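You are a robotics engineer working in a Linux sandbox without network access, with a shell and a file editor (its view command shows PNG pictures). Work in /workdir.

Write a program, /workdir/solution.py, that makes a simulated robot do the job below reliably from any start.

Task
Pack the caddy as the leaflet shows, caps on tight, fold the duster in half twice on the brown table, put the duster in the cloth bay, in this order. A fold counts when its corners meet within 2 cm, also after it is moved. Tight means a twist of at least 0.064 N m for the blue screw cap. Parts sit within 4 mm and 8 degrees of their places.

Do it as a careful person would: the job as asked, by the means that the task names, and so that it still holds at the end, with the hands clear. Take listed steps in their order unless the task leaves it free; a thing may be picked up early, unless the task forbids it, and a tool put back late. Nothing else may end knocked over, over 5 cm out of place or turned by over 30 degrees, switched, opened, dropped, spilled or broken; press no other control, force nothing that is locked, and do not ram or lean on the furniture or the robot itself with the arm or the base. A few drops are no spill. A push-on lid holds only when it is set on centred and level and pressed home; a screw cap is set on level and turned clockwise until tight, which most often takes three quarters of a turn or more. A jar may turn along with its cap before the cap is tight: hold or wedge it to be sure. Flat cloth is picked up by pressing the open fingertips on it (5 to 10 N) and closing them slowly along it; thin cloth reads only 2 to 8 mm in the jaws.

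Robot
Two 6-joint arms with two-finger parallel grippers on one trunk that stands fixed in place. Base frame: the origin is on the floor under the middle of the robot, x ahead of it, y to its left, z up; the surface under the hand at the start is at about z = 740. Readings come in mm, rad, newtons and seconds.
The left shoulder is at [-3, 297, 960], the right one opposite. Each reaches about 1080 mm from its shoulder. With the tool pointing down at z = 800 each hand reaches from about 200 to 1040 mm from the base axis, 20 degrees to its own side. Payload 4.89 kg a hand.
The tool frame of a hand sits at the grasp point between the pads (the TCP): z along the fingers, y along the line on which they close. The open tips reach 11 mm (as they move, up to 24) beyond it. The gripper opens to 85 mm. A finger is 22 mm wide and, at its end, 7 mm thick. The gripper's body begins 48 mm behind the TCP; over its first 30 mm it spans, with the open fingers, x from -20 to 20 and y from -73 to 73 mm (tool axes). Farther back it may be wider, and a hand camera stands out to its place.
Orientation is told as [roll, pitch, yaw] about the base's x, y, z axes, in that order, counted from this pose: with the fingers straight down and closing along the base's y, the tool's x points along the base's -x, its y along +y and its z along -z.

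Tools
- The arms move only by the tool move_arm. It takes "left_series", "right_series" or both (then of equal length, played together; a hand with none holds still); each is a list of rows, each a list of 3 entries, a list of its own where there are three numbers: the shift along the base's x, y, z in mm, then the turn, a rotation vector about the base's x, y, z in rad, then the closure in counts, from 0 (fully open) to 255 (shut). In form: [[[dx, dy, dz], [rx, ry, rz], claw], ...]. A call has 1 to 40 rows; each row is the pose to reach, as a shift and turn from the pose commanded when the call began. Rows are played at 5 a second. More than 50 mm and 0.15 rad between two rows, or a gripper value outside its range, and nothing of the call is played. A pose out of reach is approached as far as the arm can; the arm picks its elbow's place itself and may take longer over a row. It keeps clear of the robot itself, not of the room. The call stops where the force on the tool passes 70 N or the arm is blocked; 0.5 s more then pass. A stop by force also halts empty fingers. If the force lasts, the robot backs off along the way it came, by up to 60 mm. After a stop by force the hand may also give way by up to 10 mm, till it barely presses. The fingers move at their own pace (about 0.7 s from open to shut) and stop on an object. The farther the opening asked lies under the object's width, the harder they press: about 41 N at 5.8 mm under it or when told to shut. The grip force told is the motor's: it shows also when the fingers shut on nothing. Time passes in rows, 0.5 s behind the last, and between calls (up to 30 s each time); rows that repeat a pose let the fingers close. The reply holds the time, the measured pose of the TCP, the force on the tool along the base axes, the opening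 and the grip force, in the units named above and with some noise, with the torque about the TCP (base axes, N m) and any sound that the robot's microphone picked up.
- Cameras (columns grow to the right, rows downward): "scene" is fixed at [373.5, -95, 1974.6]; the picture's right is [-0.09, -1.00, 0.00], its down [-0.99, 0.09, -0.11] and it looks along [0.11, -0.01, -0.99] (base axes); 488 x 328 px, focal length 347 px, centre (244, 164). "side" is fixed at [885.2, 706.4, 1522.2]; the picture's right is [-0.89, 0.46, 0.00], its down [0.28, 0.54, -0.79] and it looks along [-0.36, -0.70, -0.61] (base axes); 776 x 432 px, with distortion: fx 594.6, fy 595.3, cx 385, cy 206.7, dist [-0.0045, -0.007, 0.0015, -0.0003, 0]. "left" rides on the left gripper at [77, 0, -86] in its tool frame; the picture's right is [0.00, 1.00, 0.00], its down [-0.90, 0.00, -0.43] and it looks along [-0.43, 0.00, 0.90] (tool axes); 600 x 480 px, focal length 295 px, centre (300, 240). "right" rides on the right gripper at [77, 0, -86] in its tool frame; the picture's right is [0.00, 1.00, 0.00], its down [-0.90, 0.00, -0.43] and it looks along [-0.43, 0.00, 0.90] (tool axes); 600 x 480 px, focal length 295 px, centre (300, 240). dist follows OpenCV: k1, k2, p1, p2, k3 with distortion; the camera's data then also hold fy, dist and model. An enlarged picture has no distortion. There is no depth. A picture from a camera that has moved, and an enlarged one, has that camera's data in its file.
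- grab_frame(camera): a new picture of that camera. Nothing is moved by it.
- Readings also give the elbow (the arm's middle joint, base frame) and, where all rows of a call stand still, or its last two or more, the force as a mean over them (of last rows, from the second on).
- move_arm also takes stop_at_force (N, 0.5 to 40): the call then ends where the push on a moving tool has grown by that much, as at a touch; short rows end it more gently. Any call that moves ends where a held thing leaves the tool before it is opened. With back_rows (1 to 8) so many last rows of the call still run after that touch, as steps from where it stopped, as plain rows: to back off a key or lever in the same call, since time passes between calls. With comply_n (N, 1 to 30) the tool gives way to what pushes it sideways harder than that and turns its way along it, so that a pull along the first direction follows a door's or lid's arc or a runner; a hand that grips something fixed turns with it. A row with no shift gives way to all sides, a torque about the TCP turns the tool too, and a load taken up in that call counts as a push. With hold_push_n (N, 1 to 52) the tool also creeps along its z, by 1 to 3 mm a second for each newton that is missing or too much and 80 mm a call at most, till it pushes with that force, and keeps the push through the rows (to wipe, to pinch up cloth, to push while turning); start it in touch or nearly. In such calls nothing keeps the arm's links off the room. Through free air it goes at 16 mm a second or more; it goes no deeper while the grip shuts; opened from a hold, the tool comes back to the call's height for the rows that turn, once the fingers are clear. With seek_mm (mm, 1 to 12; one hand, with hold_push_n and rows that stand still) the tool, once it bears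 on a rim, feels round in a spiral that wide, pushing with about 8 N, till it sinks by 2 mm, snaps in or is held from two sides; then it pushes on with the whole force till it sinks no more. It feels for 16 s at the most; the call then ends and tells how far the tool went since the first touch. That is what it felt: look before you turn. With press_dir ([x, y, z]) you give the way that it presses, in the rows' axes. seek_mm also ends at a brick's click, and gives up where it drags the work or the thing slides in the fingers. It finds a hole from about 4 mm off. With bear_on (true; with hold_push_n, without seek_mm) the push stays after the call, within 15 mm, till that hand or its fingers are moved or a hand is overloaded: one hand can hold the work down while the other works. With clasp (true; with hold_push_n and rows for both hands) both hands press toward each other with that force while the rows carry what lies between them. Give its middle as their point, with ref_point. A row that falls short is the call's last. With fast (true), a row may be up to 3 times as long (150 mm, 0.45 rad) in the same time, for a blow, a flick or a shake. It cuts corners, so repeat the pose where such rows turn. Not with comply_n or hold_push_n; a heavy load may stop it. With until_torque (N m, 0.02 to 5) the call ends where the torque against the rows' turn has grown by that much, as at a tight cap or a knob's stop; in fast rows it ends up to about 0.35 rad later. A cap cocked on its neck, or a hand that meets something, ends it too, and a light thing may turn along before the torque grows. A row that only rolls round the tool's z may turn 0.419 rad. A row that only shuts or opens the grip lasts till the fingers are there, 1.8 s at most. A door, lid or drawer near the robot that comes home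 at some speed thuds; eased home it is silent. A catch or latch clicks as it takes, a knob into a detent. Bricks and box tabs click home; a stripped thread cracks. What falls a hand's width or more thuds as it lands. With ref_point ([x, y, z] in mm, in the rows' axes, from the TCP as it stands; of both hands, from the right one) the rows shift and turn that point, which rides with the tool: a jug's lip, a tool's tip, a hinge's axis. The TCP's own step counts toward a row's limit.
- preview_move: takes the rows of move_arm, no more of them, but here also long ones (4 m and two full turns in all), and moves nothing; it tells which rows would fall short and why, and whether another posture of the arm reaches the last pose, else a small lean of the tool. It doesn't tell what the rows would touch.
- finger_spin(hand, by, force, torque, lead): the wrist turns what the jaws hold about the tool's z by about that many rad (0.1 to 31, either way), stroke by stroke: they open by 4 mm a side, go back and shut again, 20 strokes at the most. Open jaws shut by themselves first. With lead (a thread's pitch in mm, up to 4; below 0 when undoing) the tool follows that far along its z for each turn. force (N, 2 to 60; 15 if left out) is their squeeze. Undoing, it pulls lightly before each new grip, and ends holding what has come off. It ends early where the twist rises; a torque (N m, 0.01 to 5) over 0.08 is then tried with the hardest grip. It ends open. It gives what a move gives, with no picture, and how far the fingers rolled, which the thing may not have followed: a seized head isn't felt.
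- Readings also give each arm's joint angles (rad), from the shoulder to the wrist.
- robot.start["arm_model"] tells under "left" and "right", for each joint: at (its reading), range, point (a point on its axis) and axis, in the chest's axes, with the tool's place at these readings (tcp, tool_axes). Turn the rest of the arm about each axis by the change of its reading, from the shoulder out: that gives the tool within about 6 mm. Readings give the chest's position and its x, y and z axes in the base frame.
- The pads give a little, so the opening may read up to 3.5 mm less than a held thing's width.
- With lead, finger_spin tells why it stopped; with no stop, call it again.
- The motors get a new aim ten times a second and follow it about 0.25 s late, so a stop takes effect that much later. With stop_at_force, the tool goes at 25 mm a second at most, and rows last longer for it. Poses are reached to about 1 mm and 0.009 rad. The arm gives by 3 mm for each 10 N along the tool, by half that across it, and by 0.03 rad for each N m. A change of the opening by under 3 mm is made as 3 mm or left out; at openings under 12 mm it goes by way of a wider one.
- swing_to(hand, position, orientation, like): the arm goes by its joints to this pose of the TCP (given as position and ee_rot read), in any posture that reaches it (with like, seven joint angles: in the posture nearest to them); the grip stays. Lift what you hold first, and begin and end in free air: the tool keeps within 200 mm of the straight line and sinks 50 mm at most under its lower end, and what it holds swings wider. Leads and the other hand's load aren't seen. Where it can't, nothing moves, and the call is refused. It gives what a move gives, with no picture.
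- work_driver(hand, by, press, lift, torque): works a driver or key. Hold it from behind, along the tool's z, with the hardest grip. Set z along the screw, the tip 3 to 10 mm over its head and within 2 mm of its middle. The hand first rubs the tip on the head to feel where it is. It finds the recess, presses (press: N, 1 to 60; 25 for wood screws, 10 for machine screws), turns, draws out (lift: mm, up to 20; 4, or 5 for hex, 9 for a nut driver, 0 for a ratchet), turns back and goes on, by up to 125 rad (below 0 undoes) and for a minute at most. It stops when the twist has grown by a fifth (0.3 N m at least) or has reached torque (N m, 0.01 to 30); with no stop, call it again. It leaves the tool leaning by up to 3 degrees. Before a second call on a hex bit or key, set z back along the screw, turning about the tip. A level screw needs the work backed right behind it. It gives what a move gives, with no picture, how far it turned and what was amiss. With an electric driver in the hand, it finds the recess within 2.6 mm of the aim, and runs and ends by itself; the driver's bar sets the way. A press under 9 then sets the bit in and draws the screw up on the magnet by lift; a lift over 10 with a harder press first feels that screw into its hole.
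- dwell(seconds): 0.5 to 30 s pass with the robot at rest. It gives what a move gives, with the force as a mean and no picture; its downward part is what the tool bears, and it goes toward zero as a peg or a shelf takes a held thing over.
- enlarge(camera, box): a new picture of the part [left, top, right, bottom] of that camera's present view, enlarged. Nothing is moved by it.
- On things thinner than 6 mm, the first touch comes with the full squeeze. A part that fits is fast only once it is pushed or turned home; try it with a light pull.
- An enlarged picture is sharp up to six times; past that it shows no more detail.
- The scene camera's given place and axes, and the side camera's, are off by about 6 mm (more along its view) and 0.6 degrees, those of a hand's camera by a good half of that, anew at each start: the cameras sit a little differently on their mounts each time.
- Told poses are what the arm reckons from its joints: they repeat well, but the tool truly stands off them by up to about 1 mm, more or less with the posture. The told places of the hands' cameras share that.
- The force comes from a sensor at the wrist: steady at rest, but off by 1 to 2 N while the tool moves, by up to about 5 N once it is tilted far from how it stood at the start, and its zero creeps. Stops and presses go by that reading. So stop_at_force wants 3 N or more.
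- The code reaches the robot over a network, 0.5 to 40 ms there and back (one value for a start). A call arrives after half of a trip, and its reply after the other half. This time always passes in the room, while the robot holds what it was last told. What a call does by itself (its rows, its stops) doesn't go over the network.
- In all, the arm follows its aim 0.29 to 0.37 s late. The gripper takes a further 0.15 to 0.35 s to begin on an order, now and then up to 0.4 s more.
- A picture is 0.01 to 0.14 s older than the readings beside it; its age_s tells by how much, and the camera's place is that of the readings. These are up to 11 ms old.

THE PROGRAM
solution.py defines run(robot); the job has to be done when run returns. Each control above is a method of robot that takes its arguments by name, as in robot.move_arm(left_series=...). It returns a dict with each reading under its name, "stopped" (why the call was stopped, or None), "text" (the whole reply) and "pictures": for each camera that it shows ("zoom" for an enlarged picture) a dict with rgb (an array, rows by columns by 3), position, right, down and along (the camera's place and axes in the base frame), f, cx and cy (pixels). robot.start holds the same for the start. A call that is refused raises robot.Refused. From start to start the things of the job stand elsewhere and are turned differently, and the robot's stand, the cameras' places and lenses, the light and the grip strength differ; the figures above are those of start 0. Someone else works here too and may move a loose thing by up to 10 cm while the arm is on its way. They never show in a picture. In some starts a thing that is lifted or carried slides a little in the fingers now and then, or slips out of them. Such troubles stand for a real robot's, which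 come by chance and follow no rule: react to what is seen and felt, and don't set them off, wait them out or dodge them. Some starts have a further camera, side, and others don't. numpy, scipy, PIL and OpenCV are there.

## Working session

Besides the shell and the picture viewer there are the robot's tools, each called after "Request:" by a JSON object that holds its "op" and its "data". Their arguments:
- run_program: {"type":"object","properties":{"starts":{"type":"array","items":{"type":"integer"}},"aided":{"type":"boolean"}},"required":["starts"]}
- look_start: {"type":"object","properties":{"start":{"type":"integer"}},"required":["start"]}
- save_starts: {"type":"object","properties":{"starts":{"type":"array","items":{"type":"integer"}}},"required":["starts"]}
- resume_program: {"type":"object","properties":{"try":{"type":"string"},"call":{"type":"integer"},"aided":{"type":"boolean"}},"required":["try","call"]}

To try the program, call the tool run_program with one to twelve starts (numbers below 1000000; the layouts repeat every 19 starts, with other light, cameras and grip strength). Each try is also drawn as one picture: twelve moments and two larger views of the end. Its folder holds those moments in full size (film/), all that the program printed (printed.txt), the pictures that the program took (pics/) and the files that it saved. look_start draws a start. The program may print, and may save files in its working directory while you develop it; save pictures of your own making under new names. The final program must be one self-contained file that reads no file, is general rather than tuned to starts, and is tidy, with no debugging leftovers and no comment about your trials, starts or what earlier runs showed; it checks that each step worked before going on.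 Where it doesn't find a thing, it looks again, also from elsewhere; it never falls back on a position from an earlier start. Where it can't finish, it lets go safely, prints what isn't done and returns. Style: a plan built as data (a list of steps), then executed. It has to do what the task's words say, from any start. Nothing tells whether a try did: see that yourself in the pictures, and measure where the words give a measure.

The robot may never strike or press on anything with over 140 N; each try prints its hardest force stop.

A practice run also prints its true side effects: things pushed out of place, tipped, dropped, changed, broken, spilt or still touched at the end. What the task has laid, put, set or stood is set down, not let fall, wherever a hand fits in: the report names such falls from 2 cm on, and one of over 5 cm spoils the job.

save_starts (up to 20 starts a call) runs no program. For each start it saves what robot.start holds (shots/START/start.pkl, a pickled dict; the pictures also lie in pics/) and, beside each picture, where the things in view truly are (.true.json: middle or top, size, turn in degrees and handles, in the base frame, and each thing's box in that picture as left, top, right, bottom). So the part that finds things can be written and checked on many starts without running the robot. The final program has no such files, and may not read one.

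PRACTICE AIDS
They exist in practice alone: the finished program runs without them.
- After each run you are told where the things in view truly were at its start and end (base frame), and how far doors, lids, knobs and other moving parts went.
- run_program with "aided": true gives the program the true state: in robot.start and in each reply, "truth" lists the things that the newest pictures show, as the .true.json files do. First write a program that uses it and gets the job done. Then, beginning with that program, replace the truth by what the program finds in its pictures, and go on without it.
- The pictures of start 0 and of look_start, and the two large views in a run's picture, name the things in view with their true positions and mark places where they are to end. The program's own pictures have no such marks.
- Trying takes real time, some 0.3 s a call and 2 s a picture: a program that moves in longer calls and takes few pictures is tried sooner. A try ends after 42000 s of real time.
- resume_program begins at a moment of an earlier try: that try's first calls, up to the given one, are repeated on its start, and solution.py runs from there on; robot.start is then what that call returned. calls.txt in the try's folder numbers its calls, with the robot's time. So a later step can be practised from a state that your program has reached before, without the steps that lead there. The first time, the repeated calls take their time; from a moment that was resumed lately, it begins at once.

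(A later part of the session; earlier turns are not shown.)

Request:
{"op": "run_program", "data": {"starts": [0,1,2,3,4,5,6,7,8,10,12,16], "aided": true}}

```text
start 0: the program ran to its end; ended at 961 s after 437 calls; force stops 0; side effects: none; picture: runs/028_start0/film.png
truly, at the start (base frame, mm): dropper bottle middle [524.0, -175.0, 785.0], turned 159.0 degrees; red spray can middle [521.0, -246.0, 793.0], turned -53.0 degrees; dust blower middle [550.0, -386.0, 796.0], turned -77.0 degrees; polish jar middle [549.0, -483.0, 764.0], turned -93.0 degrees; swab tube middle [526.0, -563.0, 778.0], turned -131.0 degrees; soft dusting brush middle [442.0, -434.0, 759.0], turned -2.0 degrees; stiff flux brush middle [478.0, -435.0, 759.0], turned -2.0 degrees; blue screw cap middle [465.0, -153.0, 750.0], turned -114.0 degrees; red snap cap middle [433.0, -266.0, 755.0], turned -157.0 degrees; green push cap middle [587.0, -145.0, 748.0], turned 104.0 degrees; duster middle [630.0, 72.0, 741.0], its own corners [[440.0, 213.0, 742.0], [489.0, -107.0, 741.0], [809.0, -63.0, 741.0], [760.0, 256.0, 741.0]], 100% lying open; brown table top [744.0, -170.0, 740.0], turned -90.0 degrees; cloth bay top [709.0, -283.0, 746.0], turned -90.0 degrees; brush rest middle [461.0, -420.0, 749.0], turned -92.0 degrees; teal caddy middle [709.0, -360.0, 766.0], turned -90.0 degrees; label middle [652.0, 375.0, 815.0], turned -90.0 degrees
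truly, at the end (base frame, mm): dropper bottle middle [638.0, -430.0, 791.0], turned 151.0 degrees; red spray can middle [637.0, -500.0, 799.0], turned -53.0 degrees; dust blower middle [743.0, -457.0, 794.0], turned -110.0 degrees; polish jar middle [705.0, -501.0, 770.0], turned -93.0 degrees; swab tube middle [774.0, -502.0, 784.0], turned -129.0 degrees; soft dusting brush middle [775.0, -410.0, 816.0], turned -37.0 degrees; stiff flux brush middle [776.0, -454.0, 816.0], turned -7.0 degrees; blue screw cap middle [638.0, -430.0, 831.0], turned -116.0 degrees; red snap cap middle [637.0, -500.0, 844.0], turned -157.0 degrees; green push cap middle [774.0, -502.0, 820.0], turned 105.0 degrees; duster middle [687.0, -282.0, 755.0], its own corners [[565.0, -345.0, 768.0], [792.0, -346.0, 748.0], [802.0, -346.0, 750.0], [721.0, -260.0, 768.0]], 33% lying open; brown table top [744.0, -170.0, 740.0], turned -90.0 degrees; cloth bay top [707.0, -284.0, 746.0], turned -90.0 degrees; teal caddy middle [706.0, -361.0, 766.0], turned -90.0 degrees; cleaning kit leaflet middle [967.0, -317.0, 873.0], turned -92.0 degrees; wire reel middle [504.0, 395.0, 750.0], turned -90.0 degrees
truly, parts that move: mailer right inner wall turns from 90 (shut) to 0 (open) degrees: 0 at the start, 0 to 0 on the way, 0 at the end
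FAILED stand the dust blower in its pocket the dust blower does not sit right
FAILED stand the dust blower in its pocket the dust blower does not go into its place
FAILED stand the dust blower in its pocket the dust blower slipped out of the jaws

start 1: the program ran to its end; ended at 906 s after 404 calls; force stops 0; side effects: none; picture: runs/028_start1/film.png
truly, at the start (base frame, mm): dropper bottle middle [515.0, -220.0, 785.0], turned 104.0 degrees; red spray can middle [499.0, -285.0, 793.0], turned -97.0 degrees; dust blower middle [504.0, -374.0, 796.0], turned -99.0 degrees; polish jar middle [503.0, -467.0, 764.0], turned -89.0 degrees; swab tube middle [515.0, -548.0, 778.0], turned -178.0 degrees; soft dusting brush middle [380.0, -454.0, 759.0], turned 5.0 degrees; stiff flux brush middle [416.0, -451.0, 759.0], turned 5.0 degrees; blue screw cap middle [461.0, -177.0, 750.0], turned -1.0 degrees; red snap cap middle [403.0, -265.0, 755.0], turned -92.0 degrees; green push cap middle [402.0, -334.0, 748.0], turned 150.0 degrees; duster middle [589.0, 70.0, 741.0], its own corners [[439.0, 253.0, 742.0], [410.0, -69.0, 741.0], [731.0, -105.0, 741.0], [760.0, 216.0, 741.0]], 100% lying open; brown table top [694.0, -170.0, 740.0], turned -90.0 degrees; cloth bay top [659.0, -283.0, 746.0], turned -90.0 degrees; brush rest middle [397.0, -438.0, 749.0], turned -85.0 degrees; teal caddy middle [659.0, -360.0, 766.0], turned -90.0 degrees; label middle [602.0, 375.0, 815.0], turned -90.0 degrees
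truly, at the end (base frame, mm): dropper bottle middle [591.0, -429.0, 791.0], turned 97.0 degrees; red spray can middle [591.0, -500.0, 799.0], turned -97.0 degrees; dust blower middle [660.0, -428.0, 802.0], turned -88.0 degrees; polish jar middle [658.0, -500.0, 770.0], turned -77.0 degrees; swab tube middle [728.0, -499.0, 784.0], turned -177.0 degrees; soft dusting brush middle [729.0, -408.0, 816.0], turned 112.0 degrees; stiff flux brush middle [415.0, -451.0, 759.0], turned 5.0 degrees; blue screw cap middle [591.0, -429.0, 832.0], turned -174.0 degrees; red snap cap middle [591.0, -500.0, 844.0], turned -91.0 degrees; green push cap middle [728.0, -499.0, 820.0], turned 144.0 degrees; duster middle [632.0, -274.0, 756.0], its own corners [[491.0, -329.0, 741.0], [735.0, -344.0, 748.0], [750.0, -351.0, 759.0], [624.0, -280.0, 751.0]], 36% lying open; brown table top [694.0, -170.0, 740.0], turned -90.0 degrees; cloth bay top [658.0, -283.0, 746.0], turned -90.0 degrees; teal caddy middle [659.0, -360.0, 766.0], turned -90.0 degrees; label middle [602.0, 375.0, 815.0], turned -90.0 degrees; cleaning kit leaflet middle [889.0, -353.0, 873.0], turned -90.0 degrees
truly, parts that move: mailer right inner wall turns from 90 (shut) to 0 (open) degrees: 0 at the start, 0 to 0 on the way, 0 at the end
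FAILED stand the black brush in the right socket the hand cannot get at the black brush
FAILED stand the black brush in the right socket the hand cannot get at the black brush
FAILED stand the black brush in the right socket the hand cannot get at the black brush
FAILED stand the blue brush in the left socket the blue brush slipped out of the jaws
FAILED stand the blue brush in the left socket the blue brush does not go into its place

start 2: the program ran to its end; ended at 979 s after 439 calls; force stops 0; side effects: none; picture: runs/028_start2/film.png
truly, at the start (base frame, mm): dropper bottle middle [447.0, -169.0, 785.0], turned -148.0 degrees; red spray can middle [425.0, -260.0, 793.0], turned -79.0 degrees; dust blower middle [445.0, -377.0, 796.0], turned -66.0 degrees; polish jar middle [442.0, -506.0, 764.0], turned -73.0 degrees; swab tube middle [500.0, -574.0, 778.0], turned 102.0 degrees; soft dusting brush middle [337.0, -445.0, 759.0], turned 5.0 degrees; stiff flux brush middle [373.0, -442.0, 759.0], turned 5.0 degrees; blue screw cap middle [382.0, -158.0, 750.0], turned 176.0 degrees; red snap cap middle [341.0, -270.0, 755.0], turned -101.0 degrees; green push cap middle [371.0, -337.0, 748.0], turned -84.0 degrees; duster middle [538.0, 67.0, 741.0], its own corners [[350.0, 212.0, 742.0], [394.0, -109.0, 741.0], [715.0, -72.0, 741.0], [671.0, 249.0, 741.0]], 100% lying open; brown table top [644.0, -170.0, 740.0], turned -90.0 degrees; cloth bay top [609.0, -283.0, 746.0], turned -90.0 degrees; brush rest middle [355.0, -428.0, 749.0], turned -85.0 degrees; teal caddy middle [609.0, -360.0, 766.0], turned -90.0 degrees; cleaning kit leaflet middle [859.0, -245.0, 873.0], turned -87.0 degrees
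truly, at the end (base frame, mm): dropper bottle middle [542.0, -427.0, 791.0], turned -158.0 degrees; red spray can middle [541.0, -500.0, 799.0], turned -83.0 degrees; dust blower middle [610.0, -428.0, 802.0], turned -66.0 degrees; polish jar middle [609.0, -500.0, 770.0], turned -74.0 degrees; swab tube middle [678.0, -500.0, 784.0], turned 102.0 degrees; soft dusting brush middle [337.0, -445.0, 759.0], turned 5.0 degrees; stiff flux brush middle [638.0, -297.0, 754.0], turned -43.0 degrees; blue screw cap middle [542.0, -427.0, 831.0], turned 166.0 degrees; red snap cap middle [541.0, -500.0, 844.0], turned -101.0 degrees; green push cap middle [678.0, -500.0, 820.0], turned -84.0 degrees; duster middle [618.0, -284.0, 755.0], its own corners [[698.0, -351.0, 750.0], [688.0, -342.0, 747.0], [703.0, -341.0, 747.0], [706.0, -339.0, 748.0]], 27% lying open; brown table top [644.0, -170.0, 740.0], turned -90.0 degrees; cloth bay top [609.0, -283.0, 746.0], turned -90.0 degrees; teal caddy middle [609.0, -360.0, 766.0], turned -90.0 degrees; cleaning kit leaflet middle [859.0, -245.0, 873.0], turned -87.0 degrees; label middle [552.0, 375.0, 815.0], turned -90.0 degrees
FAILED stand the black brush in the right socket the black brush does not go into its place
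FAILED stand the black brush in the right socket the black brush could not be gripped
FAILED stand the black brush in the right socket the black brush does not go into its place
FAILED stand the blue brush in the left socket the hand cannot get at the blue brush
FAILED stand the blue brush in the left socket the hand cannot get at the blue brush
FAILED stand the blue brush in the left socket the hand cannot get at the blue brush

start 3: the program ran to its end; ended at 887 s after 400 calls; force stops 0; side effects: none; picture: runs/028_start3/film.png
truly, at the start (base frame, mm): dropper bottle middle [615.0, -258.0, 785.0], turned -92.0 degrees; red spray can middle [586.0, -331.0, 793.0], turned -90.0 degrees; dust blower middle [604.0, -444.0, 796.0], turned -102.0 degrees; polish jar middle [602.0, -536.0, 764.0], turned -87.0 degrees; swab tube middle [499.0, -617.0, 778.0], turned -28.0 degrees; soft dusting brush middle [486.0, -509.0, 759.0], turned 0.0 degrees; stiff flux brush middle [522.0, -509.0, 759.0], turned 0.0 degrees; blue screw cap middle [699.0, -194.0, 750.0], turned -167.0 degrees; red snap cap middle [510.0, -319.0, 755.0], turned 51.0 degrees; green push cap middle [527.0, -398.0, 748.0], turned 42.0 degrees; duster middle [707.0, -5.0, 741.0], its own corners [[530.0, 153.0, 742.0], [550.0, -170.0, 741.0], [873.0, -156.0, 741.0], [853.0, 166.0, 741.0]], 100% lying open; brown table top [794.0, -220.0, 740.0], turned -90.0 degrees; cloth bay top [759.0, -333.0, 746.0], turned -90.0 degrees; brush rest middle [505.0, -494.0, 749.0], turned -90.0 degrees; label middle [702.0, 325.0, 815.0], turned -90.0 degrees; wire reel middle [554.0, 345.0, 750.0], turned -90.0 degrees
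truly, at the end (base frame, mm): dropper bottle middle [692.0, -478.0, 791.0], turned -104.0 degrees; red spray can middle [693.0, -550.0, 799.0], turned -84.0 degrees; dust blower middle [760.0, -478.0, 802.0], turned -102.0 degrees; polish jar middle [760.0, -550.0, 770.0], turned -65.0 degrees; swab tube middle [829.0, -549.0, 784.0], turned -29.0 degrees; soft dusting brush middle [829.0, -458.0, 816.0], turned -26.0 degrees; stiff flux brush middle [830.0, -502.0, 816.0], turned -5.0 degrees; blue screw cap middle [692.0, -478.0, 831.0], turned -119.0 degrees; red snap cap middle [693.0, -550.0, 844.0], turned 55.0 degrees; green push cap middle [829.0, -549.0, 820.0], turned 37.0 degrees; duster middle [733.0, -339.0, 756.0], its own corners [[644.0, -438.0, 776.0], [845.0, -386.0, 748.0], [850.0, -386.0, 758.0], [770.0, -311.0, 763.0]], 31% lying open; brown table top [794.0, -220.0, 740.0], turned -90.0 degrees; cloth bay top [759.0, -333.0, 746.0], turned -90.0 degrees; teal caddy middle [759.0, -410.0, 766.0], turned -90.0 degrees; cleaning kit leaflet middle [999.0, -317.0, 873.0], turned -90.0 degrees; wire reel middle [554.0, 345.0, 750.0], turned -90.0 degrees
truly, parts that move: mailer right front ear turns from 90 (shut) to 0 (open) degrees: -0 at the start, -0 to -0 on the way, -0 at the end
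FAILED stand the spray can in its pocket the spray can slipped out of the jaws
FAILED stand the spray can in its pocket the spray can slipped out of the jaws
FAILED stand the blue brush in the left socket the blue brush slipped out of the jaws

start 4: the program ran to its end; ended at 897 s after 387 calls; force stops 0; side effects: none; picture: runs/028_start4/film.png
truly, at the start (base frame, mm): dropper bottle middle [474.0, -166.0, 785.0], turned 12.0 degrees; red spray can middle [602.0, -267.0, 793.0], turned -123.0 degrees; dust blower middle [589.0, -367.0, 796.0], turned -97.0 degrees; polish jar middle [593.0, -482.0, 764.0], turned -112.0 degrees; swab tube middle [577.0, -556.0, 778.0], turned -37.0 degrees; soft dusting brush middle [494.0, -460.0, 759.0], turned 0.0 degrees; stiff flux brush middle [530.0, -460.0, 759.0], turned 0.0 degrees; blue screw cap middle [538.0, -230.0, 750.0], turned 104.0 degrees; red snap cap middle [593.0, -157.0, 755.0], turned -96.0 degrees; green push cap middle [526.0, -328.0, 748.0], turned -92.0 degrees; duster middle [669.0, 82.0, 741.0], its own corners [[504.0, 251.0, 742.0], [503.0, -72.0, 741.0], [826.0, -80.0, 741.0], [827.0, 243.0, 741.0]], 100% lying open; brown table top [794.0, -170.0, 740.0], turned -90.0 degrees; cloth bay top [759.0, -283.0, 746.0], turned -90.0 degrees; brush rest middle [513.0, -445.0, 749.0], turned -90.0 degrees; teal caddy middle [759.0, -360.0, 766.0], turned -90.0 degrees
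truly, at the end (base frame, mm): dropper bottle middle [692.0, -429.0, 791.0], turned 3.0 degrees; red spray can middle [691.0, -500.0, 799.0], turned -123.0 degrees; dust blower middle [759.0, -428.0, 802.0], turned -97.0 degrees; polish jar middle [760.0, -500.0, 770.0], turned -110.0 degrees; swab tube middle [828.0, -500.0, 784.0], turned 13.0 degrees; soft dusting brush middle [830.0, -409.0, 816.0], turned -8.0 degrees; stiff flux brush middle [530.0, -460.0, 759.0], turned 0.0 degrees; blue screw cap middle [692.0, -429.0, 831.0], turned 88.0 degrees; red snap cap middle [691.0, -500.0, 844.0], turned -95.0 degrees; green push cap middle [828.0, -500.0, 820.0], turned -93.0 degrees; duster middle [787.0, -288.0, 753.0], its own corners [[861.0, -347.0, 781.0], [856.0, -351.0, 769.0], [869.0, -350.0, 784.0], [868.0, -338.0, 783.0]], 26% lying open; brown table top [794.0, -170.0, 740.0], turned -90.0 degrees; cloth bay top [759.0, -283.0, 746.0], turned -90.0 degrees; teal caddy middle [759.0, -360.0, 766.0], turned -90.0 degrees; cleaning kit leaflet middle [1009.0, -326.0, 873.0], turned -85.0 degrees; wire reel middle [554.0, 395.0, 750.0], turned -90.0 degrees
truly, parts that move: mailer right inner wall turns from 90 (shut) to 0 (open) degrees: 0 at the start, 0 to 0 on the way, 0 at the end
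FAILED stand the black brush in the right socket the black brush could not be gripped
FAILED stand the black brush in the right socket the black brush could not be gripped
FAILED stand the black brush in the right socket the black brush could not be gripped

start 5: the program crashed; ended at 884 s after 447 calls; force stops 0; side effects: none; picture: runs/028_start5/film.png
truly, at the start (base frame, mm): dropper bottle middle [490.0, -253.0, 785.0], turned -91.0 degrees; red spray can middle [410.0, -316.0, 793.0], turned -112.0 degrees; dust blower middle [463.0, -393.0, 796.0], turned -94.0 degrees; polish jar middle [505.0, -501.0, 764.0], turned -76.0 degrees; swab tube middle [474.0, -586.0, 778.0], turned 179.0 degrees; soft dusting brush middle [390.0, -510.0, 759.0], turned -2.0 degrees; stiff flux brush middle [426.0, -512.0, 759.0], turned -2.0 degrees; blue screw cap middle [426.0, -248.0, 750.0], turned 37.0 degrees; red snap cap middle [378.0, -186.0, 755.0], turned -165.0 degrees; green push cap middle [385.0, -390.0, 748.0], turned -117.0 degrees; duster middle [568.0, 45.0, 741.0], its own corners [[392.0, 204.0, 742.0], [411.0, -119.0, 741.0], [733.0, -107.0, 741.0], [715.0, 215.0, 741.0]], 100% lying open; brown table top [694.0, -220.0, 740.0], turned -90.0 degrees; cloth bay top [659.0, -333.0, 746.0], turned -90.0 degrees; brush rest middle [410.0, -496.0, 749.0], turned -92.0 degrees; teal caddy middle [659.0, -410.0, 766.0], turned -90.0 degrees
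truly, at the end (base frame, mm): dropper bottle middle [589.0, -480.0, 791.0], turned -101.0 degrees; red spray can middle [589.0, -551.0, 799.0], turned -112.0 degrees; dust blower middle [657.0, -480.0, 802.0], turned -94.0 degrees; polish jar middle [656.0, -551.0, 770.0], turned -76.0 degrees; swab tube middle [725.0, -552.0, 784.0], turned 176.0 degrees; soft dusting brush middle [389.0, -510.0, 759.0], turned -2.0 degrees; stiff flux brush middle [645.0, -353.0, 753.0], turned 136.0 degrees; blue screw cap middle [589.0, -480.0, 834.0], turned -136.0 degrees; red snap cap middle [589.0, -551.0, 844.0], turned -165.0 degrees; green push cap middle [725.0, -552.0, 820.0], turned -105.0 degrees; duster middle [444.0, -232.0, 748.0], its own corners [[325.0, -118.0, 739.0], [355.0, -436.0, 741.0], [582.0, -228.0, 741.0], [523.0, -41.0, 741.0]], 67% lying open; brown table top [694.0, -220.0, 740.0], turned -90.0 degrees; cloth bay top [658.0, -334.0, 746.0], turned -91.0 degrees; teal caddy middle [657.0, -411.0, 766.0], turned -91.0 degrees; cleaning kit leaflet middle [917.0, -297.0, 873.0], turned -91.0 degrees; brush rest middle [409.0, -496.0, 749.0], turned -92.0 degrees
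truly, parts that move: mailer right inner wall turns from 90 (shut) to 0 (open) degrees: 0 at the start, 0 to 0 on the way, 0 at the end
FAILED stand the black brush in the right socket the black brush does not go into its place
FAILED stand the black brush in the right socket the hand was stopped with the black brush: stopped in row 9 (right hand): the held thing left the tool; the commanded pose is now the measured one
FAILED stand the black brush in the right socket the black brush does not go into its place
FAILED stand the blue brush in the left socket the hand cannot get at the blue brush
FAILED stand the blue brush in the left socket the hand cannot get at the blue brush
FAILED stand the blue brush in the left socket the hand cannot get at the blue brush
FAILED fold the duster in half the left hand did not get there: the pose was out of reach
FAILED fold the duster in half the duster was not found
FAILED fold the duster in half the duster was not found
FAILED fold the duster in half again the duster was not found
FAILED fold the duster in half again the duster was not found
FAILED fold the duster in half again the duster was not found
FAILED grip the duster was not found
FAILED grip the duster was not found
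FAILED grip the duster was not found
FAILED tow row 16 steps farther than a row can; nothing moved
FAILED tow row 16 steps farther than a row can; nothing moved
FAILED tow row 16 steps farther than a row can; nothing moved
Traceback (most recent call last):
  File "solution.py", line 1895, in run
    try: steps(st,PLAN)
         ~~~~~^^^^^^^^^
  File "solution.py", line 1892, in steps
    PEEK[0]=None; st.find_duster(300,8); log('## end',(st.caddy@Pose(CADDY.BAY)).into(TRUE['duster']['centre']))
                  ~~~~~~~~~~~~~~^^^^^^^
  File "solution.py", line 1820, in g
    r=o(s,*a,**k); f(s,r,*a); return r
  File "solution.py", line 1575, in find_duster
    raise Failed("the duster was not found")
<run_path>.Failed: the duster was not found

start 6: the program ran to its end; ended at 723 s after 328 calls; force stops 0; side effects: none; picture: runs/028_start6/film.png
truly, at the start (base frame, mm): dropper bottle middle [539.0, -272.0, 785.0], turned 81.0 degrees; red spray can middle [611.0, -269.0, 793.0], turned -98.0 degrees; dust blower middle [607.0, -384.0, 796.0], turned -81.0 degrees; polish jar middle [597.0, -489.0, 764.0], turned -102.0 degrees; swab tube middle [613.0, -565.0, 778.0], turned 48.0 degrees; soft dusting brush middle [501.0, -515.0, 759.0], turned -2.0 degrees; stiff flux brush middle [537.0, -516.0, 759.0], turned -2.0 degrees; blue screw cap middle [497.0, -114.0, 750.0], turned 8.0 degrees; red snap cap middle [472.0, -322.0, 755.0], turned 77.0 degrees; green push cap middle [516.0, -398.0, 748.0], turned -74.0 degrees; duster middle [704.0, -21.0, 741.0], its own corners [[520.0, 128.0, 742.0], [556.0, -194.0, 741.0], [877.0, -164.0, 741.0], [841.0, 158.0, 741.0]], 100% lying open; brown table top [794.0, -220.0, 740.0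], turned -90.0 degrees; cloth bay top [759.0, -333.0, 746.0], turned -90.0 degrees; brush rest middle [520.0, -501.0, 749.0], turned -92.0 degrees
truly, at the end (base frame, mm): dropper bottle middle [692.0, -479.0, 791.0], turned 64.0 degrees; red spray can middle [692.0, -550.0, 799.0], turned -92.0 degrees; dust blower middle [760.0, -479.0, 802.0], turned -82.0 degrees; polish jar middle [760.0, -550.0, 770.0], turned -102.0 degrees; swab tube middle [829.0, -551.0, 784.0], turned 46.0 degrees; soft dusting brush middle [829.0, -458.0, 816.0], turned -36.0 degrees; stiff flux brush middle [537.0, -516.0, 759.0], turned -2.0 degrees; blue screw cap middle [692.0, -479.0, 832.0], turned -114.0 degrees; red snap cap middle [692.0, -550.0, 844.0], turned 76.0 degrees; green push cap middle [829.0, -551.0, 820.0], turned -88.0 degrees; duster middle [739.0, -338.0, 754.0], its own corners [[611.0, -452.0, 741.0], [854.0, -392.0, 747.0], [859.0, -393.0, 749.0], [848.0, -370.0, 750.0]], 37% lying open; brown table top [794.0, -220.0, 740.0], turned -90.0 degrees; cloth bay top [759.0, -333.0, 746.0], turned -90.0 degrees; teal caddy middle [759.0, -410.0, 766.0], turned -90.0 degrees; cleaning kit leaflet middle [999.0, -336.0, 873.0], turned -95.0 degrees; wire reel middle [554.0, 345.0, 750.0], turned -90.0 degrees
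truly, parts that move: mailer right outer wall turns from 90 (shut) to 0 (open) degrees: -0 at the start, -0 to -0 on the way, -0 at the end; mailer right inner wall turns from 90 (shut) to 0 (open) degrees: 0 at the start, 0 to 0 on the way, 0 at the end; mailer right front ear turns from 90 (shut) to 0 (open) degrees: -0 at the start, -0 to -0 on the way, -0 at the end
FAILED stand the black brush in the right socket the hand cannot get at the black brush
FAILED stand the black brush in the right socket the hand cannot get at the black brush
FAILED stand the black brush in the right socket the hand cannot get at the black brush

start 7: the program ran to its end; ended at 741 s after 327 calls; force stops 0; side effects: none; picture: runs/028_start7/film.png
truly, at the start (base frame, mm): dropper bottle middle [461.0, -157.0, 785.0], turned -103.0 degrees; red spray can middle [311.0, -93.0, 793.0], turned 116.0 degrees; dust blower middle [427.0, -336.0, 796.0], turned -159.0 degrees; polish jar middle [452.0, -419.0, 764.0], turned -75.0 degrees; swab tube middle [486.0, -579.0, 778.0], turned 178.0 degrees; soft dusting brush middle [340.0, -473.0, 759.0], turned -8.0 degrees; stiff flux brush middle [376.0, -478.0, 759.0], turned -8.0 degrees; blue screw cap middle [468.0, -216.0, 750.0], turned -124.0 degrees; red snap cap middle [345.0, -271.0, 755.0], turned 174.0 degrees; green push cap middle [337.0, -332.0, 748.0], turned 151.0 degrees; duster middle [533.0, 80.0, 741.0], its own corners [[368.0, 249.0, 742.0], [367.0, -74.0, 741.0], [690.0, -82.0, 741.0], [691.0, 241.0, 741.0]], 100% lying open; brown table top [644.0, -170.0, 740.0], turned -90.0 degrees; cloth bay top [609.0, -283.0, 746.0], turned -90.0 degrees; brush rest middle [361.0, -461.0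, 749.0], turned -98.0 degrees; teal caddy middle [609.0, -360.0, 766.0], turned -90.0 degrees; cleaning kit leaflet middle [830.0, -310.0, 873.0], turned -89.0 degrees
truly, at the end (base frame, mm): dropper bottle middle [540.0, -428.0, 791.0], turned -132.0 degrees; red spray can middle [541.0, -501.0, 799.0], turned 116.0 degrees; dust blower middle [609.0, -429.0, 802.0], turned -156.0 degrees; polish jar middle [609.0, -500.0, 770.0], turned -35.0 degrees; swab tube middle [677.0, -499.0, 784.0], turned 178.0 degrees; soft dusting brush middle [680.0, -408.0, 816.0], turned -7.0 degrees; stiff flux brush middle [375.0, -478.0, 759.0], turned -8.0 degrees; blue screw cap middle [540.0, -428.0, 831.0], turned -151.0 degrees; red snap cap middle [541.0, -501.0, 844.0], turned 175.0 degrees; green push cap middle [677.0, -499.0, 820.0], turned 152.0 degrees; duster middle [589.0, -277.0, 755.0], its own corners [[480.0, -359.0, 767.0], [700.0, -339.0, 749.0], [706.0, -340.0, 755.0], [622.0, -248.0, 770.0]], 33% lying open; brown table top [644.0, -170.0, 740.0], turned -90.0 degrees; cloth bay top [609.0, -283.0, 746.0], turned -90.0 degrees; teal caddy middle [609.0, -360.0, 766.0], turned -90.0 degrees; cleaning kit leaflet middle [830.0, -310.0, 873.0], turned -89.0 degrees; label middle [552.0, 375.0, 815.0], turned -90.0 degrees
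FAILED stand the black brush in the right socket the hand cannot get at the black brush
FAILED stand the black brush in the right socket the hand cannot get at the black brush
FAILED stand the black brush in the right socket the hand cannot get at the black brush

start 8: the program ran to its end; ended at 1711 s after 710 calls; force stops 1, the hardest at 71 N; side effects: none; picture: runs/028_start8/film.png
truly, at the start (base frame, mm): dropper bottle middle [544.0, -240.0, 785.0], turned -72.0 degrees; red spray can middle [598.0, -317.0, 793.0], turned -85.0 degrees; dust blower middle [602.0, -410.0, 796.0], turned -79.0 degrees; polish jar middle [599.0, -491.0, 764.0], turned -86.0 degrees; swab tube middle [632.0, -625.0, 778.0], turned -82.0 degrees; soft dusting brush middle [499.0, -513.0, 759.0], turned -7.0 degrees; stiff flux brush middle [535.0, -517.0, 759.0], turned -7.0 degrees; blue screw cap middle [460.0, -410.0, 750.0], turned 179.0 degrees; red snap cap middle [519.0, -316.0, 755.0], turned -173.0 degrees; green push cap middle [515.0, -403.0, 748.0], turned -163.0 degrees; duster middle [718.0, -24.0, 741.0], its own corners [[538.0, 130.0, 742.0], [565.0, -192.0, 741.0], [887.0, -172.0, 741.0], [861.0, 150.0, 741.0]], 100% lying open; brown table top [794.0, -220.0, 740.0], turned -90.0 degrees; cloth bay top [759.0, -333.0, 746.0], turned -90.0 degrees; brush rest middle [519.0, -500.0, 749.0], turned -97.0 degrees; label middle [702.0, 325.0, 815.0], turned -90.0 degrees; wire reel middle [554.0, 345.0, 750.0], turned -90.0 degrees
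truly, at the end (base frame, mm): dropper bottle middle [496.0, -415.0, 785.0], turned -107.0 degrees; red spray can middle [691.0, -550.0, 799.0], turned -85.0 degrees; dust blower middle [789.0, -495.0, 796.0], turned -61.0 degrees; polish jar middle [761.0, -550.0, 770.0], turned -76.0 degrees; swab tube middle [829.0, -550.0, 784.0], turned -85.0 degrees; soft dusting brush middle [499.0, -513.0, 759.0], turned -7.0 degrees; stiff flux brush middle [535.0, -517.0, 759.0], turned -7.0 degrees; blue screw cap middle [496.0, -415.0, 826.0], turned -67.0 degrees; red snap cap middle [691.0, -550.0, 844.0], turned 174.0 degrees; green push cap middle [829.0, -550.0, 820.0], turned -174.0 degrees; duster middle [720.0, -335.0, 761.0], its own corners [[648.0, -426.0, 776.0], [860.0, -389.0, 765.0], [860.0, -390.0, 768.0], [649.0, -330.0, 741.0]], 39% lying open; brown table top [794.0, -220.0, 740.0], turned -90.0 degrees; cloth bay top [760.0, -334.0, 746.0], turned -90.0 degrees; teal caddy middle [760.0, -411.0, 766.0], turned -90.0 degrees; cleaning kit leaflet middle [1020.0, -330.0, 873.0], turned -93.0 degrees; wire reel middle [554.0, 345.0, 750.0], turned -90.0 degrees
truly, parts that move: mailer right inner wall turns from 90 (shut) to 0 (open) degrees: 0 at the start, 0 to 0 on the way, 0 at the end; mailer right front ear turns from 90 (shut) to 0 (open) degrees: -0 at the start, -0 to -0 on the way, -0 at the end
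FAILED stand the dust blower in its pocket the dust blower does not sit right
FAILED stand the dust blower in its pocket the dust blower slipped out of the jaws
FAILED stand the dust blower in its pocket the dust blower slipped out of the jaws
FAILED press the red cap on the spray can the caddy has been moved
FAILED screw the blue cap on the dropper bottle the blue cap slipped out of the jaws
FAILED screw the blue cap on the dropper bottle the blue cap did not get tight
FAILED screw the blue cap on the dropper bottle the right hand did not get there: the pose was out of reach
FAILED stand the black brush in the right socket the black brush could not be gripped
FAILED stand the black brush in the right socket the black brush could not be gripped
FAILED stand the black brush in the right socket the black brush could not be gripped
FAILED stand the blue brush in the left socket the blue brush could not be gripped
FAILED stand the blue brush in the left socket the blue brush could not be gripped
FAILED stand the blue brush in the left socket the blue brush could not be gripped

start 10: the program ran to its end; ended at 743 s after 338 calls; force stops 0; side effects: none; picture: runs/028_start10/film.png
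truly, at the start (base frame, mm): dropper bottle middle [426.0, -310.0, 785.0], turned -79.0 degrees; red spray can middle [434.0, -378.0, 793.0], turned -79.0 degrees; dust blower middle [431.0, -478.0, 796.0], turned -79.0 degrees; polish jar middle [352.0, -247.0, 764.0], turned 94.0 degrees; swab tube middle [491.0, -689.0, 778.0], turned -55.0 degrees; soft dusting brush middle [352.0, -608.0, 759.0], turned -13.0 degrees; stiff flux brush middle [387.0, -616.0, 759.0], turned -13.0 degrees; blue screw cap middle [494.0, -236.0, 750.0], turned 42.0 degrees; red snap cap middle [349.0, -320.0, 755.0], turned -10.0 degrees; green push cap middle [335.0, -394.0, 748.0], turned -100.0 degrees; duster middle [554.0, -30.0, 741.0], its own corners [[378.0, 128.0, 742.0], [397.0, -195.0, 741.0], [720.0, -182.0, 741.0], [701.0, 141.0, 741.0]], 100% lying open; brown table top [644.0, -270.0, 740.0], turned -90.0 degrees; cloth bay top [609.0, -383.0, 746.0], turned -90.0 degrees; brush rest middle [373.0, -597.0, 749.0], turned -103.0 degrees; teal caddy middle [609.0, -460.0, 766.0], turned -90.0 degrees; label middle [552.0, 275.0, 815.0], turned -90.0 degrees
truly, at the end (base frame, mm): dropper bottle middle [542.0, -529.0, 791.0], turned -97.0 degrees; red spray can middle [542.0, -600.0, 799.0], turned -79.0 degrees; dust blower middle [611.0, -528.0, 802.0], turned -77.0 degrees; polish jar middle [610.0, -601.0, 770.0], turned 94.0 degrees; swab tube middle [679.0, -601.0, 784.0], turned -56.0 degrees; soft dusting brush middle [679.0, -508.0, 816.0], turned -54.0 degrees; stiff flux brush middle [680.0, -553.0, 816.0], turned -16.0 degrees; blue screw cap middle [542.0, -529.0, 831.0], turned 23.0 degrees; red snap cap middle [542.0, -600.0, 844.0], turned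 -8.0 degrees; green push cap middle [679.0, -601.0, 820.0], turned -100.0 degrees; duster middle [626.0, -374.0, 752.0], its own corners [[696.0, -460.0, 753.0], [659.0, -441.0, 749.0], [684.0, -457.0, 753.0], [687.0, -448.0, 747.0]], 26% lying open; brown table top [644.0, -270.0, 740.0], turned -90.0 degrees; cloth bay top [609.0, -383.0, 746.0], turned -90.0 degrees; teal caddy middle [609.0, -460.0, 766.0], turned -90.0 degrees; cleaning kit leaflet middle [841.0, -428.0, 873.0], turned -88.0 degrees; label middle [552.0, 275.0, 815.0], turned -90.0 degrees
truly, parts that move: mailer right inner wall turns from 90 (shut) to 0 (open) degrees: 0 at the start, 0 to 0 on the way, 0 at the end

start 12: the program ran to its end; ended at 818 s after 348 calls; force stops 0; side effects: none; picture: runs/028_start12/film.png
truly, at the start (base frame, mm): dropper bottle middle [580.0, -298.0, 785.0], turned -116.0 degrees; red spray can middle [547.0, -405.0, 793.0], turned -128.0 degrees; dust blower middle [590.0, -515.0, 796.0], turned -100.0 degrees; polish jar middle [600.0, -629.0, 764.0], turned 131.0 degrees; swab tube middle [560.0, -739.0, 778.0], turned 141.0 degrees; soft dusting brush middle [481.0, -615.0, 759.0], turned 6.0 degrees; stiff flux brush middle [517.0, -611.0, 759.0], turned 6.0 degrees; blue screw cap middle [519.0, -305.0, 750.0], turned -83.0 degrees; red snap cap middle [492.0, -727.0, 755.0], turned -5.0 degrees; green push cap middle [498.0, -472.0, 748.0], turned -100.0 degrees; duster middle [683.0, -79.0, 741.0], its own corners [[513.0, 85.0, 742.0], [521.0, -238.0, 741.0], [844.0, -237.0, 741.0], [837.0, 86.0, 741.0]], 100% lying open; brown table top [794.0, -320.0, 740.0], turned -90.0 degrees; cloth bay top [759.0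, -433.0, 746.0], turned -90.0 degrees; label middle [702.0, 225.0, 815.0], turned -90.0 degrees; wire reel middle [554.0, 245.0, 750.0], turned -90.0 degrees; label feeder middle [745.0, 225.0, 777.0], turned -90.0 degrees
truly, at the end (base frame, mm): dropper bottle middle [692.0, -577.0, 791.0], turned -134.0 degrees; red spray can middle [691.0, -649.0, 799.0], turned -128.0 degrees; dust blower middle [759.0, -578.0, 802.0], turned -100.0 degrees; polish jar middle [759.0, -650.0, 770.0], turned 131.0 degrees; swab tube middle [828.0, -650.0, 784.0], turned 142.0 degrees; soft dusting brush middle [828.0, -558.0, 816.0], turned -75.0 degrees; stiff flux brush middle [517.0, -611.0, 759.0], turned 6.0 degrees; blue screw cap middle [692.0, -577.0, 831.0], turned -100.0 degrees; red snap cap middle [691.0, -649.0, 844.0], turned -5.0 degrees; green push cap middle [828.0, -650.0, 820.0], turned -107.0 degrees; duster middle [762.0, -444.0, 757.0], its own corners [[633.0, -525.0, 781.0], [849.0, -494.0, 772.0], [869.0, -494.0, 796.0], [774.0, -455.0, 752.0]], 29% lying open; brown table top [794.0, -320.0, 740.0], turned -90.0 degrees; cloth bay top [759.0, -433.0, 746.0], turned -90.0 degrees; teal caddy middle [759.0, -510.0, 766.0], turned -90.0 degrees; cleaning kit leaflet middle [982.0, -462.0, 873.0], turned -88.0 degrees; mailer right front ear middle [517.0, 439.0, 741.0], turned to -0.0 degrees (shut 90.0, open 0.0)
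truly, parts that move: mailer right front ear turns from 90 (shut) to 0 (open) degrees: -0 at the start, -0 to -0 on the way, -0 at the end; mailer right inner wall turns from 90 (shut) to 0 (open) degrees: 0 at the start, 0 to 0 on the way, 0 at the end
FAILED stand the black brush in the right socket the hand cannot get at the black brush
FAILED stand the black brush in the right socket the hand cannot get at the black brush
FAILED stand the black brush in the right socket the hand cannot get at the black brush

start 16: the program ran to its end; ended at 686 s after 321 calls; force stops 0; side effects: none; picture: runs/028_start16/film.png
truly, at the start (base frame, mm): dropper bottle middle [422.0, -198.0, 785.0], turned 20.0 degrees; red spray can middle [451.0, -320.0, 793.0], turned 176.0 degrees; dust blower middle [451.0, -407.0, 796.0], turned -81.0 degrees; polish jar middle [457.0, -488.0, 764.0], turned -88.0 degrees; swab tube middle [441.0, -551.0, 778.0], turned -160.0 degrees; soft dusting brush middle [342.0, -503.0, 759.0], turned -3.0 degrees; stiff flux brush middle [378.0, -505.0, 759.0], turned -3.0 degrees; blue screw cap middle [355.0, -201.0, 750.0], turned -77.0 degrees; red snap cap middle [360.0, -322.0, 755.0], turned 147.0 degrees; green push cap middle [345.0, -389.0, 748.0], turned -6.0 degrees; duster middle [528.0, 26.0, 741.0], its own corners [[337.0, 167.0, 742.0], [388.0, -153.0, 741.0], [708.0, -109.0, 741.0], [658.0, 210.0, 741.0]], 100% lying open; brown table top [644.0, -220.0, 740.0], turned -90.0 degrees; cloth bay top [609.0, -333.0, 746.0], turned -90.0 degrees; brush rest middle [361.0, -489.0, 749.0], turned -93.0 degrees; teal caddy middle [609.0, -410.0, 766.0], turned -90.0 degrees
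truly, at the end (base frame, mm): dropper bottle middle [540.0, -479.0, 791.0], turned -4.0 degrees; red spray can middle [541.0, -550.0, 799.0], turned 176.0 degrees; dust blower middle [610.0, -479.0, 802.0], turned -60.0 degrees; polish jar middle [609.0, -550.0, 770.0], turned -89.0 degrees; swab tube middle [676.0, -550.0, 784.0], turned -161.0 degrees; soft dusting brush middle [679.0, -458.0, 816.0], turned -58.0 degrees; stiff flux brush middle [679.0, -503.0, 816.0], turned -7.0 degrees; blue screw cap middle [540.0, -479.0, 831.0], turned -102.0 degrees; red snap cap middle [541.0, -550.0, 844.0], turned 147.0 degrees; green push cap middle [676.0, -550.0, 820.0], turned -5.0 degrees; duster middle [654.0, -340.0, 762.0], its own corners [[709.0, -425.0, 804.0], [689.0, -397.0, 747.0], [711.0, -420.0, 782.0], [717.0, -418.0, 788.0]], 22% lying open; brown table top [644.0, -220.0, 740.0], turned -90.0 degrees; cloth bay top [609.0, -333.0, 746.0], turned -90.0 degrees; teal caddy middle [609.0, -410.0, 766.0], turned -90.0 degrees; label middle [552.0, 325.0, 815.0], turned -90.0 degrees; cleaning kit leaflet middle [850.0, -360.0, 873.0], turned -97.0 degrees
truly, parts that move: mailer right inner wall turns from 90 (shut) to 0 (open) degrees: 0 at the start, 0 to 0 on the way, 0 at the end
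```

```bash
cd /workdir; for s in 0 2 3 4 10 16; do echo "== $s"; grep -h "layout\|front \|## \|hook \|stop_at_force': 8" runs/028_start$s/log.txt | sed 's/, /,/g; s/  */ /g' | awk '/seen/{n++} n>=1 || /layout|front/' | cut -d' ' -f3- | cut -c1-140 | awk '!/## hook/ || ++k>=4'; done
```

```text
== 0
layout 0 {'OVERHANG': 22}
front -311.78
## seen 3d 461 c1 [-217,255,1] rel [[320,44,0],[271,363,0],[-49,320,1]] top 743 open 1.00 w 84.80
## seen 3d 459 c1 [-332,299,-10] rel [[319,-8,11],[319,316,11],[-2,320,2]] top 743 open 1.00 w 84.80
## seen 3d 328 c1 [-331,300,-4] rel [[-1,-7,11],[-4,311,11],[2,321,4]] top 755 open 0.54 w 84.50
## seen 3d 190 c1 [-332,306,-5] rel [[-2,-7,10],[90,47,34],[8,177,-35]] top 774 open 0.33 w 85.20
hook 294.76 [ 0.13 0.76 -0.64] [0.11 0.63 0.77] 52.22 [-324.78 313.44 -14. ]
move_arm {'stop_at_force': 8} -> [381.9 -84.6 758.8] F [ 0.8 -0.6 -0.3] Tz 0.13 w 52.40
## hook 3d 190 c1 [-332,306,-5] rel [[-2,-7,10],[90,47,34],[9,177,-35]] top 774 open 0.33 w 52.40
## hook 3d 190 c1 [-330,312,19] rel [[2,-7,8],[88,41,11],[6,171,-59]] top 774 open 0.33 w 52.40
## hook 3d 191 c1 [-330,312,18] rel [[1,-8,8],[88,40,12],[6,171,-58]] top 773 open 0.33 w 3.10
## draw_into_bay 3d 195 c1 [52,17,40] rel [[-2,-1,10],[-39,83,-12],[-195,-2,-12]] top 791 open 0.31 w 3.10
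## release_corners 3d 212 c1 [63,30,40] rel [[4,5,10],[-50,70,-12],[-206,-15,-12]] top 791 open 0.32 w 14.40
## release_corners 3d 225 c1 [76,26,29] rel [[5,6,11],[-63,74,-1],[-219,-11,-1]] top 791 open 0.33 w 14.40
## release_corners 3d 238 c1 [84,14,8] rel [[10,0,2],[-71,86,20],[-227,1,20]] top 791 open 0.33 w 14.40
## seen 3d 238 c1 [84,14,8] rel [[10,0,2],[-71,86,20],[-227,1,20]] top 791 open 0.33 w 84.80
## end [-18.25 3.76 9.21]
== 2
layout 2 {'OVERHANG': 22}
front -312.91
## seen 3d 462 c1 [-214,251,1] rel [[321,37,0],[277,358,0],[-44,321,1]] top 743 open 1.00 w 84.30
## seen 3d 458 c1 [-332,279,-7] rel [[320,-4,8],[318,319,8],[-3,321,-3]] top 743 open 1.00 w 85.00
## seen 3d 324 c1 [-333,278,-5] rel [[0,-3,11],[-1,316,13],[-3,321,-4]] top 755 open 0.53 w 84.70
## seen 3d 13 c1 [-332,283,-8] rel [[0,-4,3],[7,-8,8],[2,-1,7]] top 771 open 0.27 w 84.70
hook 276.14 [-0.02 0.66 -0.75] [0.24 0.74 0.63] 63.19 [-325.91 289.89 -14. ]
move_arm {'stop_at_force': 8} -> [289.5 -90.7 759.3] F [ 1. -0.4 1.2] Tz 0.12 w 62.60
## hook 3d 14 c1 [-332,288,-8] rel [[0,-3,4],[8,-9,8],[0,-6,13]] top 771 open 0.27 w 62.60
## hook 3d 27 c1 [-333,300,10] rel [[1,-5,6],[6,-12,12],[4,-8,25]] top 775 open 0.27 w 62.60
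## hook 3d 23 c1 [-332,297,15] rel [[3,-11,11],[7,-16,15],[-1,-10,15]] top 770 open 0.26 w 4.50
## draw_into_bay 3d 22 c1 [53,16,31] rel [[0,2,16],[0,6,21],[-2,-6,16]] top 792 open 0.24 w 3.80
## release_corners 3d 22 c1 [59,16,31] rel [[-2,0,16],[-1,4,22],[-4,-12,16]] top 793 open 0.25 w 14.00
## release_corners 3d 23 c1 [73,18,24] rel [[2,0,17],[2,3,23],[2,-13,17]] top 787 open 0.26 w 14.00
## release_corners 3d 18 c1 [80,17,7] rel [[15,1,0],[18,3,1],[10,-9,3]] top 775 open 0.27 w 14.00
## seen 3d 18 c1 [80,17,7] rel [[15,1,0],[18,3,1],[10,-9,3]] top 775 open 0.27 w 85.00
## end [11.41 -1.44 9.17]
== 3
layout 3 {'OVERHANG': 18,'H': 55}
front -314.23
## seen 3d 462 c1 [-208,240,1] rel [[323,14,0],[303,336,0],[-20,323,1]] top 743 open 1.00 w 85.10
## seen 3d 461 c1 [-332,282,-5] rel [[321,-6,6],[320,317,6],[-3,322,0]] top 743 open 1.00 w 85.10
## seen 3d 329 c1 [-328,282,0] rel [[1,-6,12],[-3,312,13],[0,323,0]] top 756 open 0.52 w 85.10
## seen 3d 186 c1 [-328,288,0] rel [[0,-6,11],[88,61,30],[-12,174,-33]] top 777 open 0.34 w 85.10
hook 279.79 [ 0.26 0.72 -0.64] [0.22 0.6 0.77] 52.22 [-326.23 298.48 -14. ]
move_arm {'stop_at_force': 8} -> [ 432.5 -147.5 759. ] F [-1.2 0.4 0.2] Tz -0.17 w 52.50
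## hook 3d 186 c1 [-328,288,0] rel [[0,-6,11],[88,61,30],[-12,174,-33]] top 777 open 0.34 w 52.50
## hook 3d 186 c1 [-324,293,18] rel [[1,-7,6],[84,56,12],[-16,169,-51]] top 777 open 0.34 w 52.50
## hook 3d 183 c1 [-326,294,17] rel [[0,-6,7],[84,52,11],[-15,167,-52]] top 777 open 0.33 w 3.30
## draw_into_bay 3d 183 c1 [58,30,39] rel [[-2,-2,8],[-47,68,-16],[-173,-59,-3]] top 799 open 0.30 w 3.70
## release_corners 3d 188 c1 [63,29,35] rel [[0,2,10],[-52,69,-12],[-178,-58,1]] top 799 open 0.30 w 14.40
## release_corners 3d 202 c1 [79,27,26] rel [[0,1,10],[-68,71,-3],[-194,-56,10]] top 799 open 0.31 w 14.40
## release_corners 3d 213 c1 [86,23,8] rel [[5,0,10],[-75,75,15],[-201,-52,28]] top 799 open 0.31 w 14.40
## seen 3d 213 c1 [86,23,8] rel [[5,0,10],[-75,75,15],[-201,-52,28]] top 799 open 0.31 w 85.10
## end [-26.36 -6.66 10.49]
== 4
layout 4 {'OVERHANG': 26,'depth': 22,'tilt': 60}
front -314.45
## seen 3d 462 c1 [-254,287,1] rel [[323,-8,0],[324,315,0],[1,323,1]] top 743 open 1.00 w 84.20
## seen 3d 456 c1 [-332,281,-20] rel [[313,-7,21],[313,316,21],[-2,322,2]] top 743 open 1.00 w 85.00
## seen 3d 325 c1 [-332,281,-21] rel [[-7,-2,9],[-6,316,19],[-2,323,3]] top 755 open 0.52 w 85.00
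## seen 3d 18 c1 [-332,280,-23] rel [[-6,-2,5],[4,-4,17],[-1,2,16]] top 770 open 0.27 w 84.20
hook 277.52 [ 0.29 0.81 -0.5 ] [0.17 0.47 0.87] 55.43 [-326.45 317.62 -22. ]
move_arm {'stop_at_force': 8} -> [ 430.2 -103.1 751.8] F [ 2.1 -1.7 -1.3] Tz 0.37 w 55.40
## hook 3d 30 c1 [-334,304,-12] rel [[-11,-15,10],[2,-27,13],[-3,-21,11]] top 770 open 0.27 w 55.40
## hook 3d 37 c1 [-333,318,14] rel [[-10,-28,17],[3,-32,18],[-3,-26,18]] top 772 open 0.27 w 55.40
## hook 3d 39 c1 [-333,317,13] rel [[-9,-31,17],[3,-35,17],[-2,-29,19]] top 772 open 0.27 w 4.70
## draw_into_bay 3d 37 c1 [54,20,38] rel [[2,3,36],[5,13,34],[-2,5,31]] top 814 open 0.22 w 4.30
## release_corners 3d 39 c1 [56,21,39] rel [[0,6,38],[-1,17,35],[-6,4,31]] top 817 open 0.23 w 14.40
## release_corners 3d 34 c1 [75,19,37] rel [[3,6,33],[6,15,29],[-1,2,28]] top 810 open 0.25 w 14.40
## release_corners 3d 23 c1 [98,7,29] rel [[13,1,15],[12,13,14],[5,4,12]] top 784 open 0.26 w 14.40
## seen 3d 23 c1 [98,7,29] rel [[13,1,15],[12,13,14],[5,4,12]] top 784 open 0.26 w 85.00
## end [30.21 -7.01 7.35]
== 10
layout 10 {'OVERHANG': 24}
front -314.18
## seen 3d 462 c1 [-211,266,1] rel [[323,13,0],[304,336,0],[-19,323,1]] top 743 open 1.00 w 85.10
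## seen 3d 459 c1 [-334,290,-15] rel [[317,-8,16],[318,316,16],[-2,322,3]] top 743 open 1.00 w 84.70
## seen 3d 326 c1 [-334,290,-17] rel [[-4,-5,15],[-5,313,17],[-2,321,5]] top 755 open 0.52 w 84.70
## seen 3d 17 c1 [-333,296,-19] rel [[-3,-5,10],[2,-9,14],[1,-3,16]] top 776 open 0.27 w 84.70
hook 287.51 [-0.2 0.54 -0.81] [0.32 0.82 0.47] 85.00 [-327.18 297.6 -14. ]
move_arm {'stop_at_force': 8} -> stopped in row 6 (right hand): TOUCH lies on the row's line,as far along as the tool got [ 295.8 -162.8 758
## hook 3d 21 c1 [-329,297,-22] rel [[-8,1,12],[-2,-2,16],[-4,-4,20]] top 776 open 0.26 w 85.60
## hook 3d 22 c1 [-330,310,-12] rel [[-4,7,12],[1,3,15],[-1,0,22]] top 776 open 0.26 w 85.10
## hook 3d 36 c1 [-327,306,-3] rel [[-9,9,17],[0,6,15],[-7,-5,35]] top 773 open 0.25 w 4.00
## draw_into_bay 3d 43 c1 [50,22,8] rel [[2,-13,14],[5,-4,16],[4,-19,38]] top 786 open 0.24 w 4.00
## release_corners 3d 41 c1 [50,20,9] rel [[4,-12,16],[9,-3,16],[5,-18,37]] top 786 open 0.25 w 14.10
## release_corners 3d 43 c1 [52,20,8] rel [[20,-14,14],[24,-2,15],[15,-16,37]] top 785 open 0.26 w 14.10
## release_corners 3d 42 c1 [51,20,9] rel [[25,-16,4],[28,-7,-2],[37,-19,4]] top 775 open 0.26 w 14.10
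## seen 3d 42 c1 [51,20,9] rel [[25,-16,4],[28,-7,-2],[37,-19,4]] top 775 open 0.26 w 85.10
## end [16.99 10.58 6.35]
== 16
layout 16 {'OVERHANG': 20,'push': 20}
front -315.47
## seen 3d 462 c1 [-222,257,1] rel [[320,44,0],[270,363,0],[-51,320,1]] top 743 open 1.00 w 84.70
## seen 3d 459 c1 [-336,288,-12] rel [[318,-9,13],[320,315,13],[-2,320,5]] top 743 open 1.00 w 84.70
## seen 3d 326 c1 [-336,290,-4] rel [[-4,-6,10],[-1,312,14],[3,320,3]] top 755 open 0.53 w 84.40
## seen 3d 18 c1 [-335,294,-8] rel [[-3,-7,1],[0,-10,3],[8,0,14]] top 775 open 0.28 w 84.40
hook 286.50 [-0.07 0.63 -0.77] [0.47 0.7 0.54] 74.21 [-327.47 298.3 -14. ]
move_arm {'stop_at_force': 8} -> [ 300.8 -124.2 756.9] F [ 1.3 -2.2 -1.1] Tz 0.14 w 74.40
## hook 3d 22 c1 [-335,300,-8] rel [[-2,0,1],[1,-3,4],[7,-6,20]] top 775 open 0.28 w 74.40
## hook 3d 30 c1 [-333,317,9] rel [[-3,-2,6],[1,-6,7],[8,-11,27]] top 776 open 0.27 w 74.40
## hook 3d 29 c1 [-331,316,11] rel [[-4,-2,7],[1,-8,10],[2,-15,25]] top 776 open 0.25 w 5.50
## draw_into_bay 3d 28 c1 [54,19,23] rel [[-2,-6,7],[0,-1,13],[-5,-4,27]] top 795 open 0.24 w 4.80
## release_corners 3d 32 c1 [58,18,26] rel [[-1,-7,10],[0,-2,14],[-13,-2,29]] top 796 open 0.26 w 14.80
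## release_corners 3d 38 c1 [73,15,17] rel [[0,-4,21],[1,1,25],[-12,0,36]] top 793 open 0.27 w 14.80
## release_corners 3d 67 c1 [79,13,7] rel [[22,-23,35],[28,-21,41],[20,-28,57]] top 806 open 0.22 w 14.80
## seen 3d 67 c1 [79,13,7] rel [[22,-23,35],[28,-21,41],[20,-28,57]] top 806 open 0.22 w 85.10
## end [44.39 -7.67 15.83]
```

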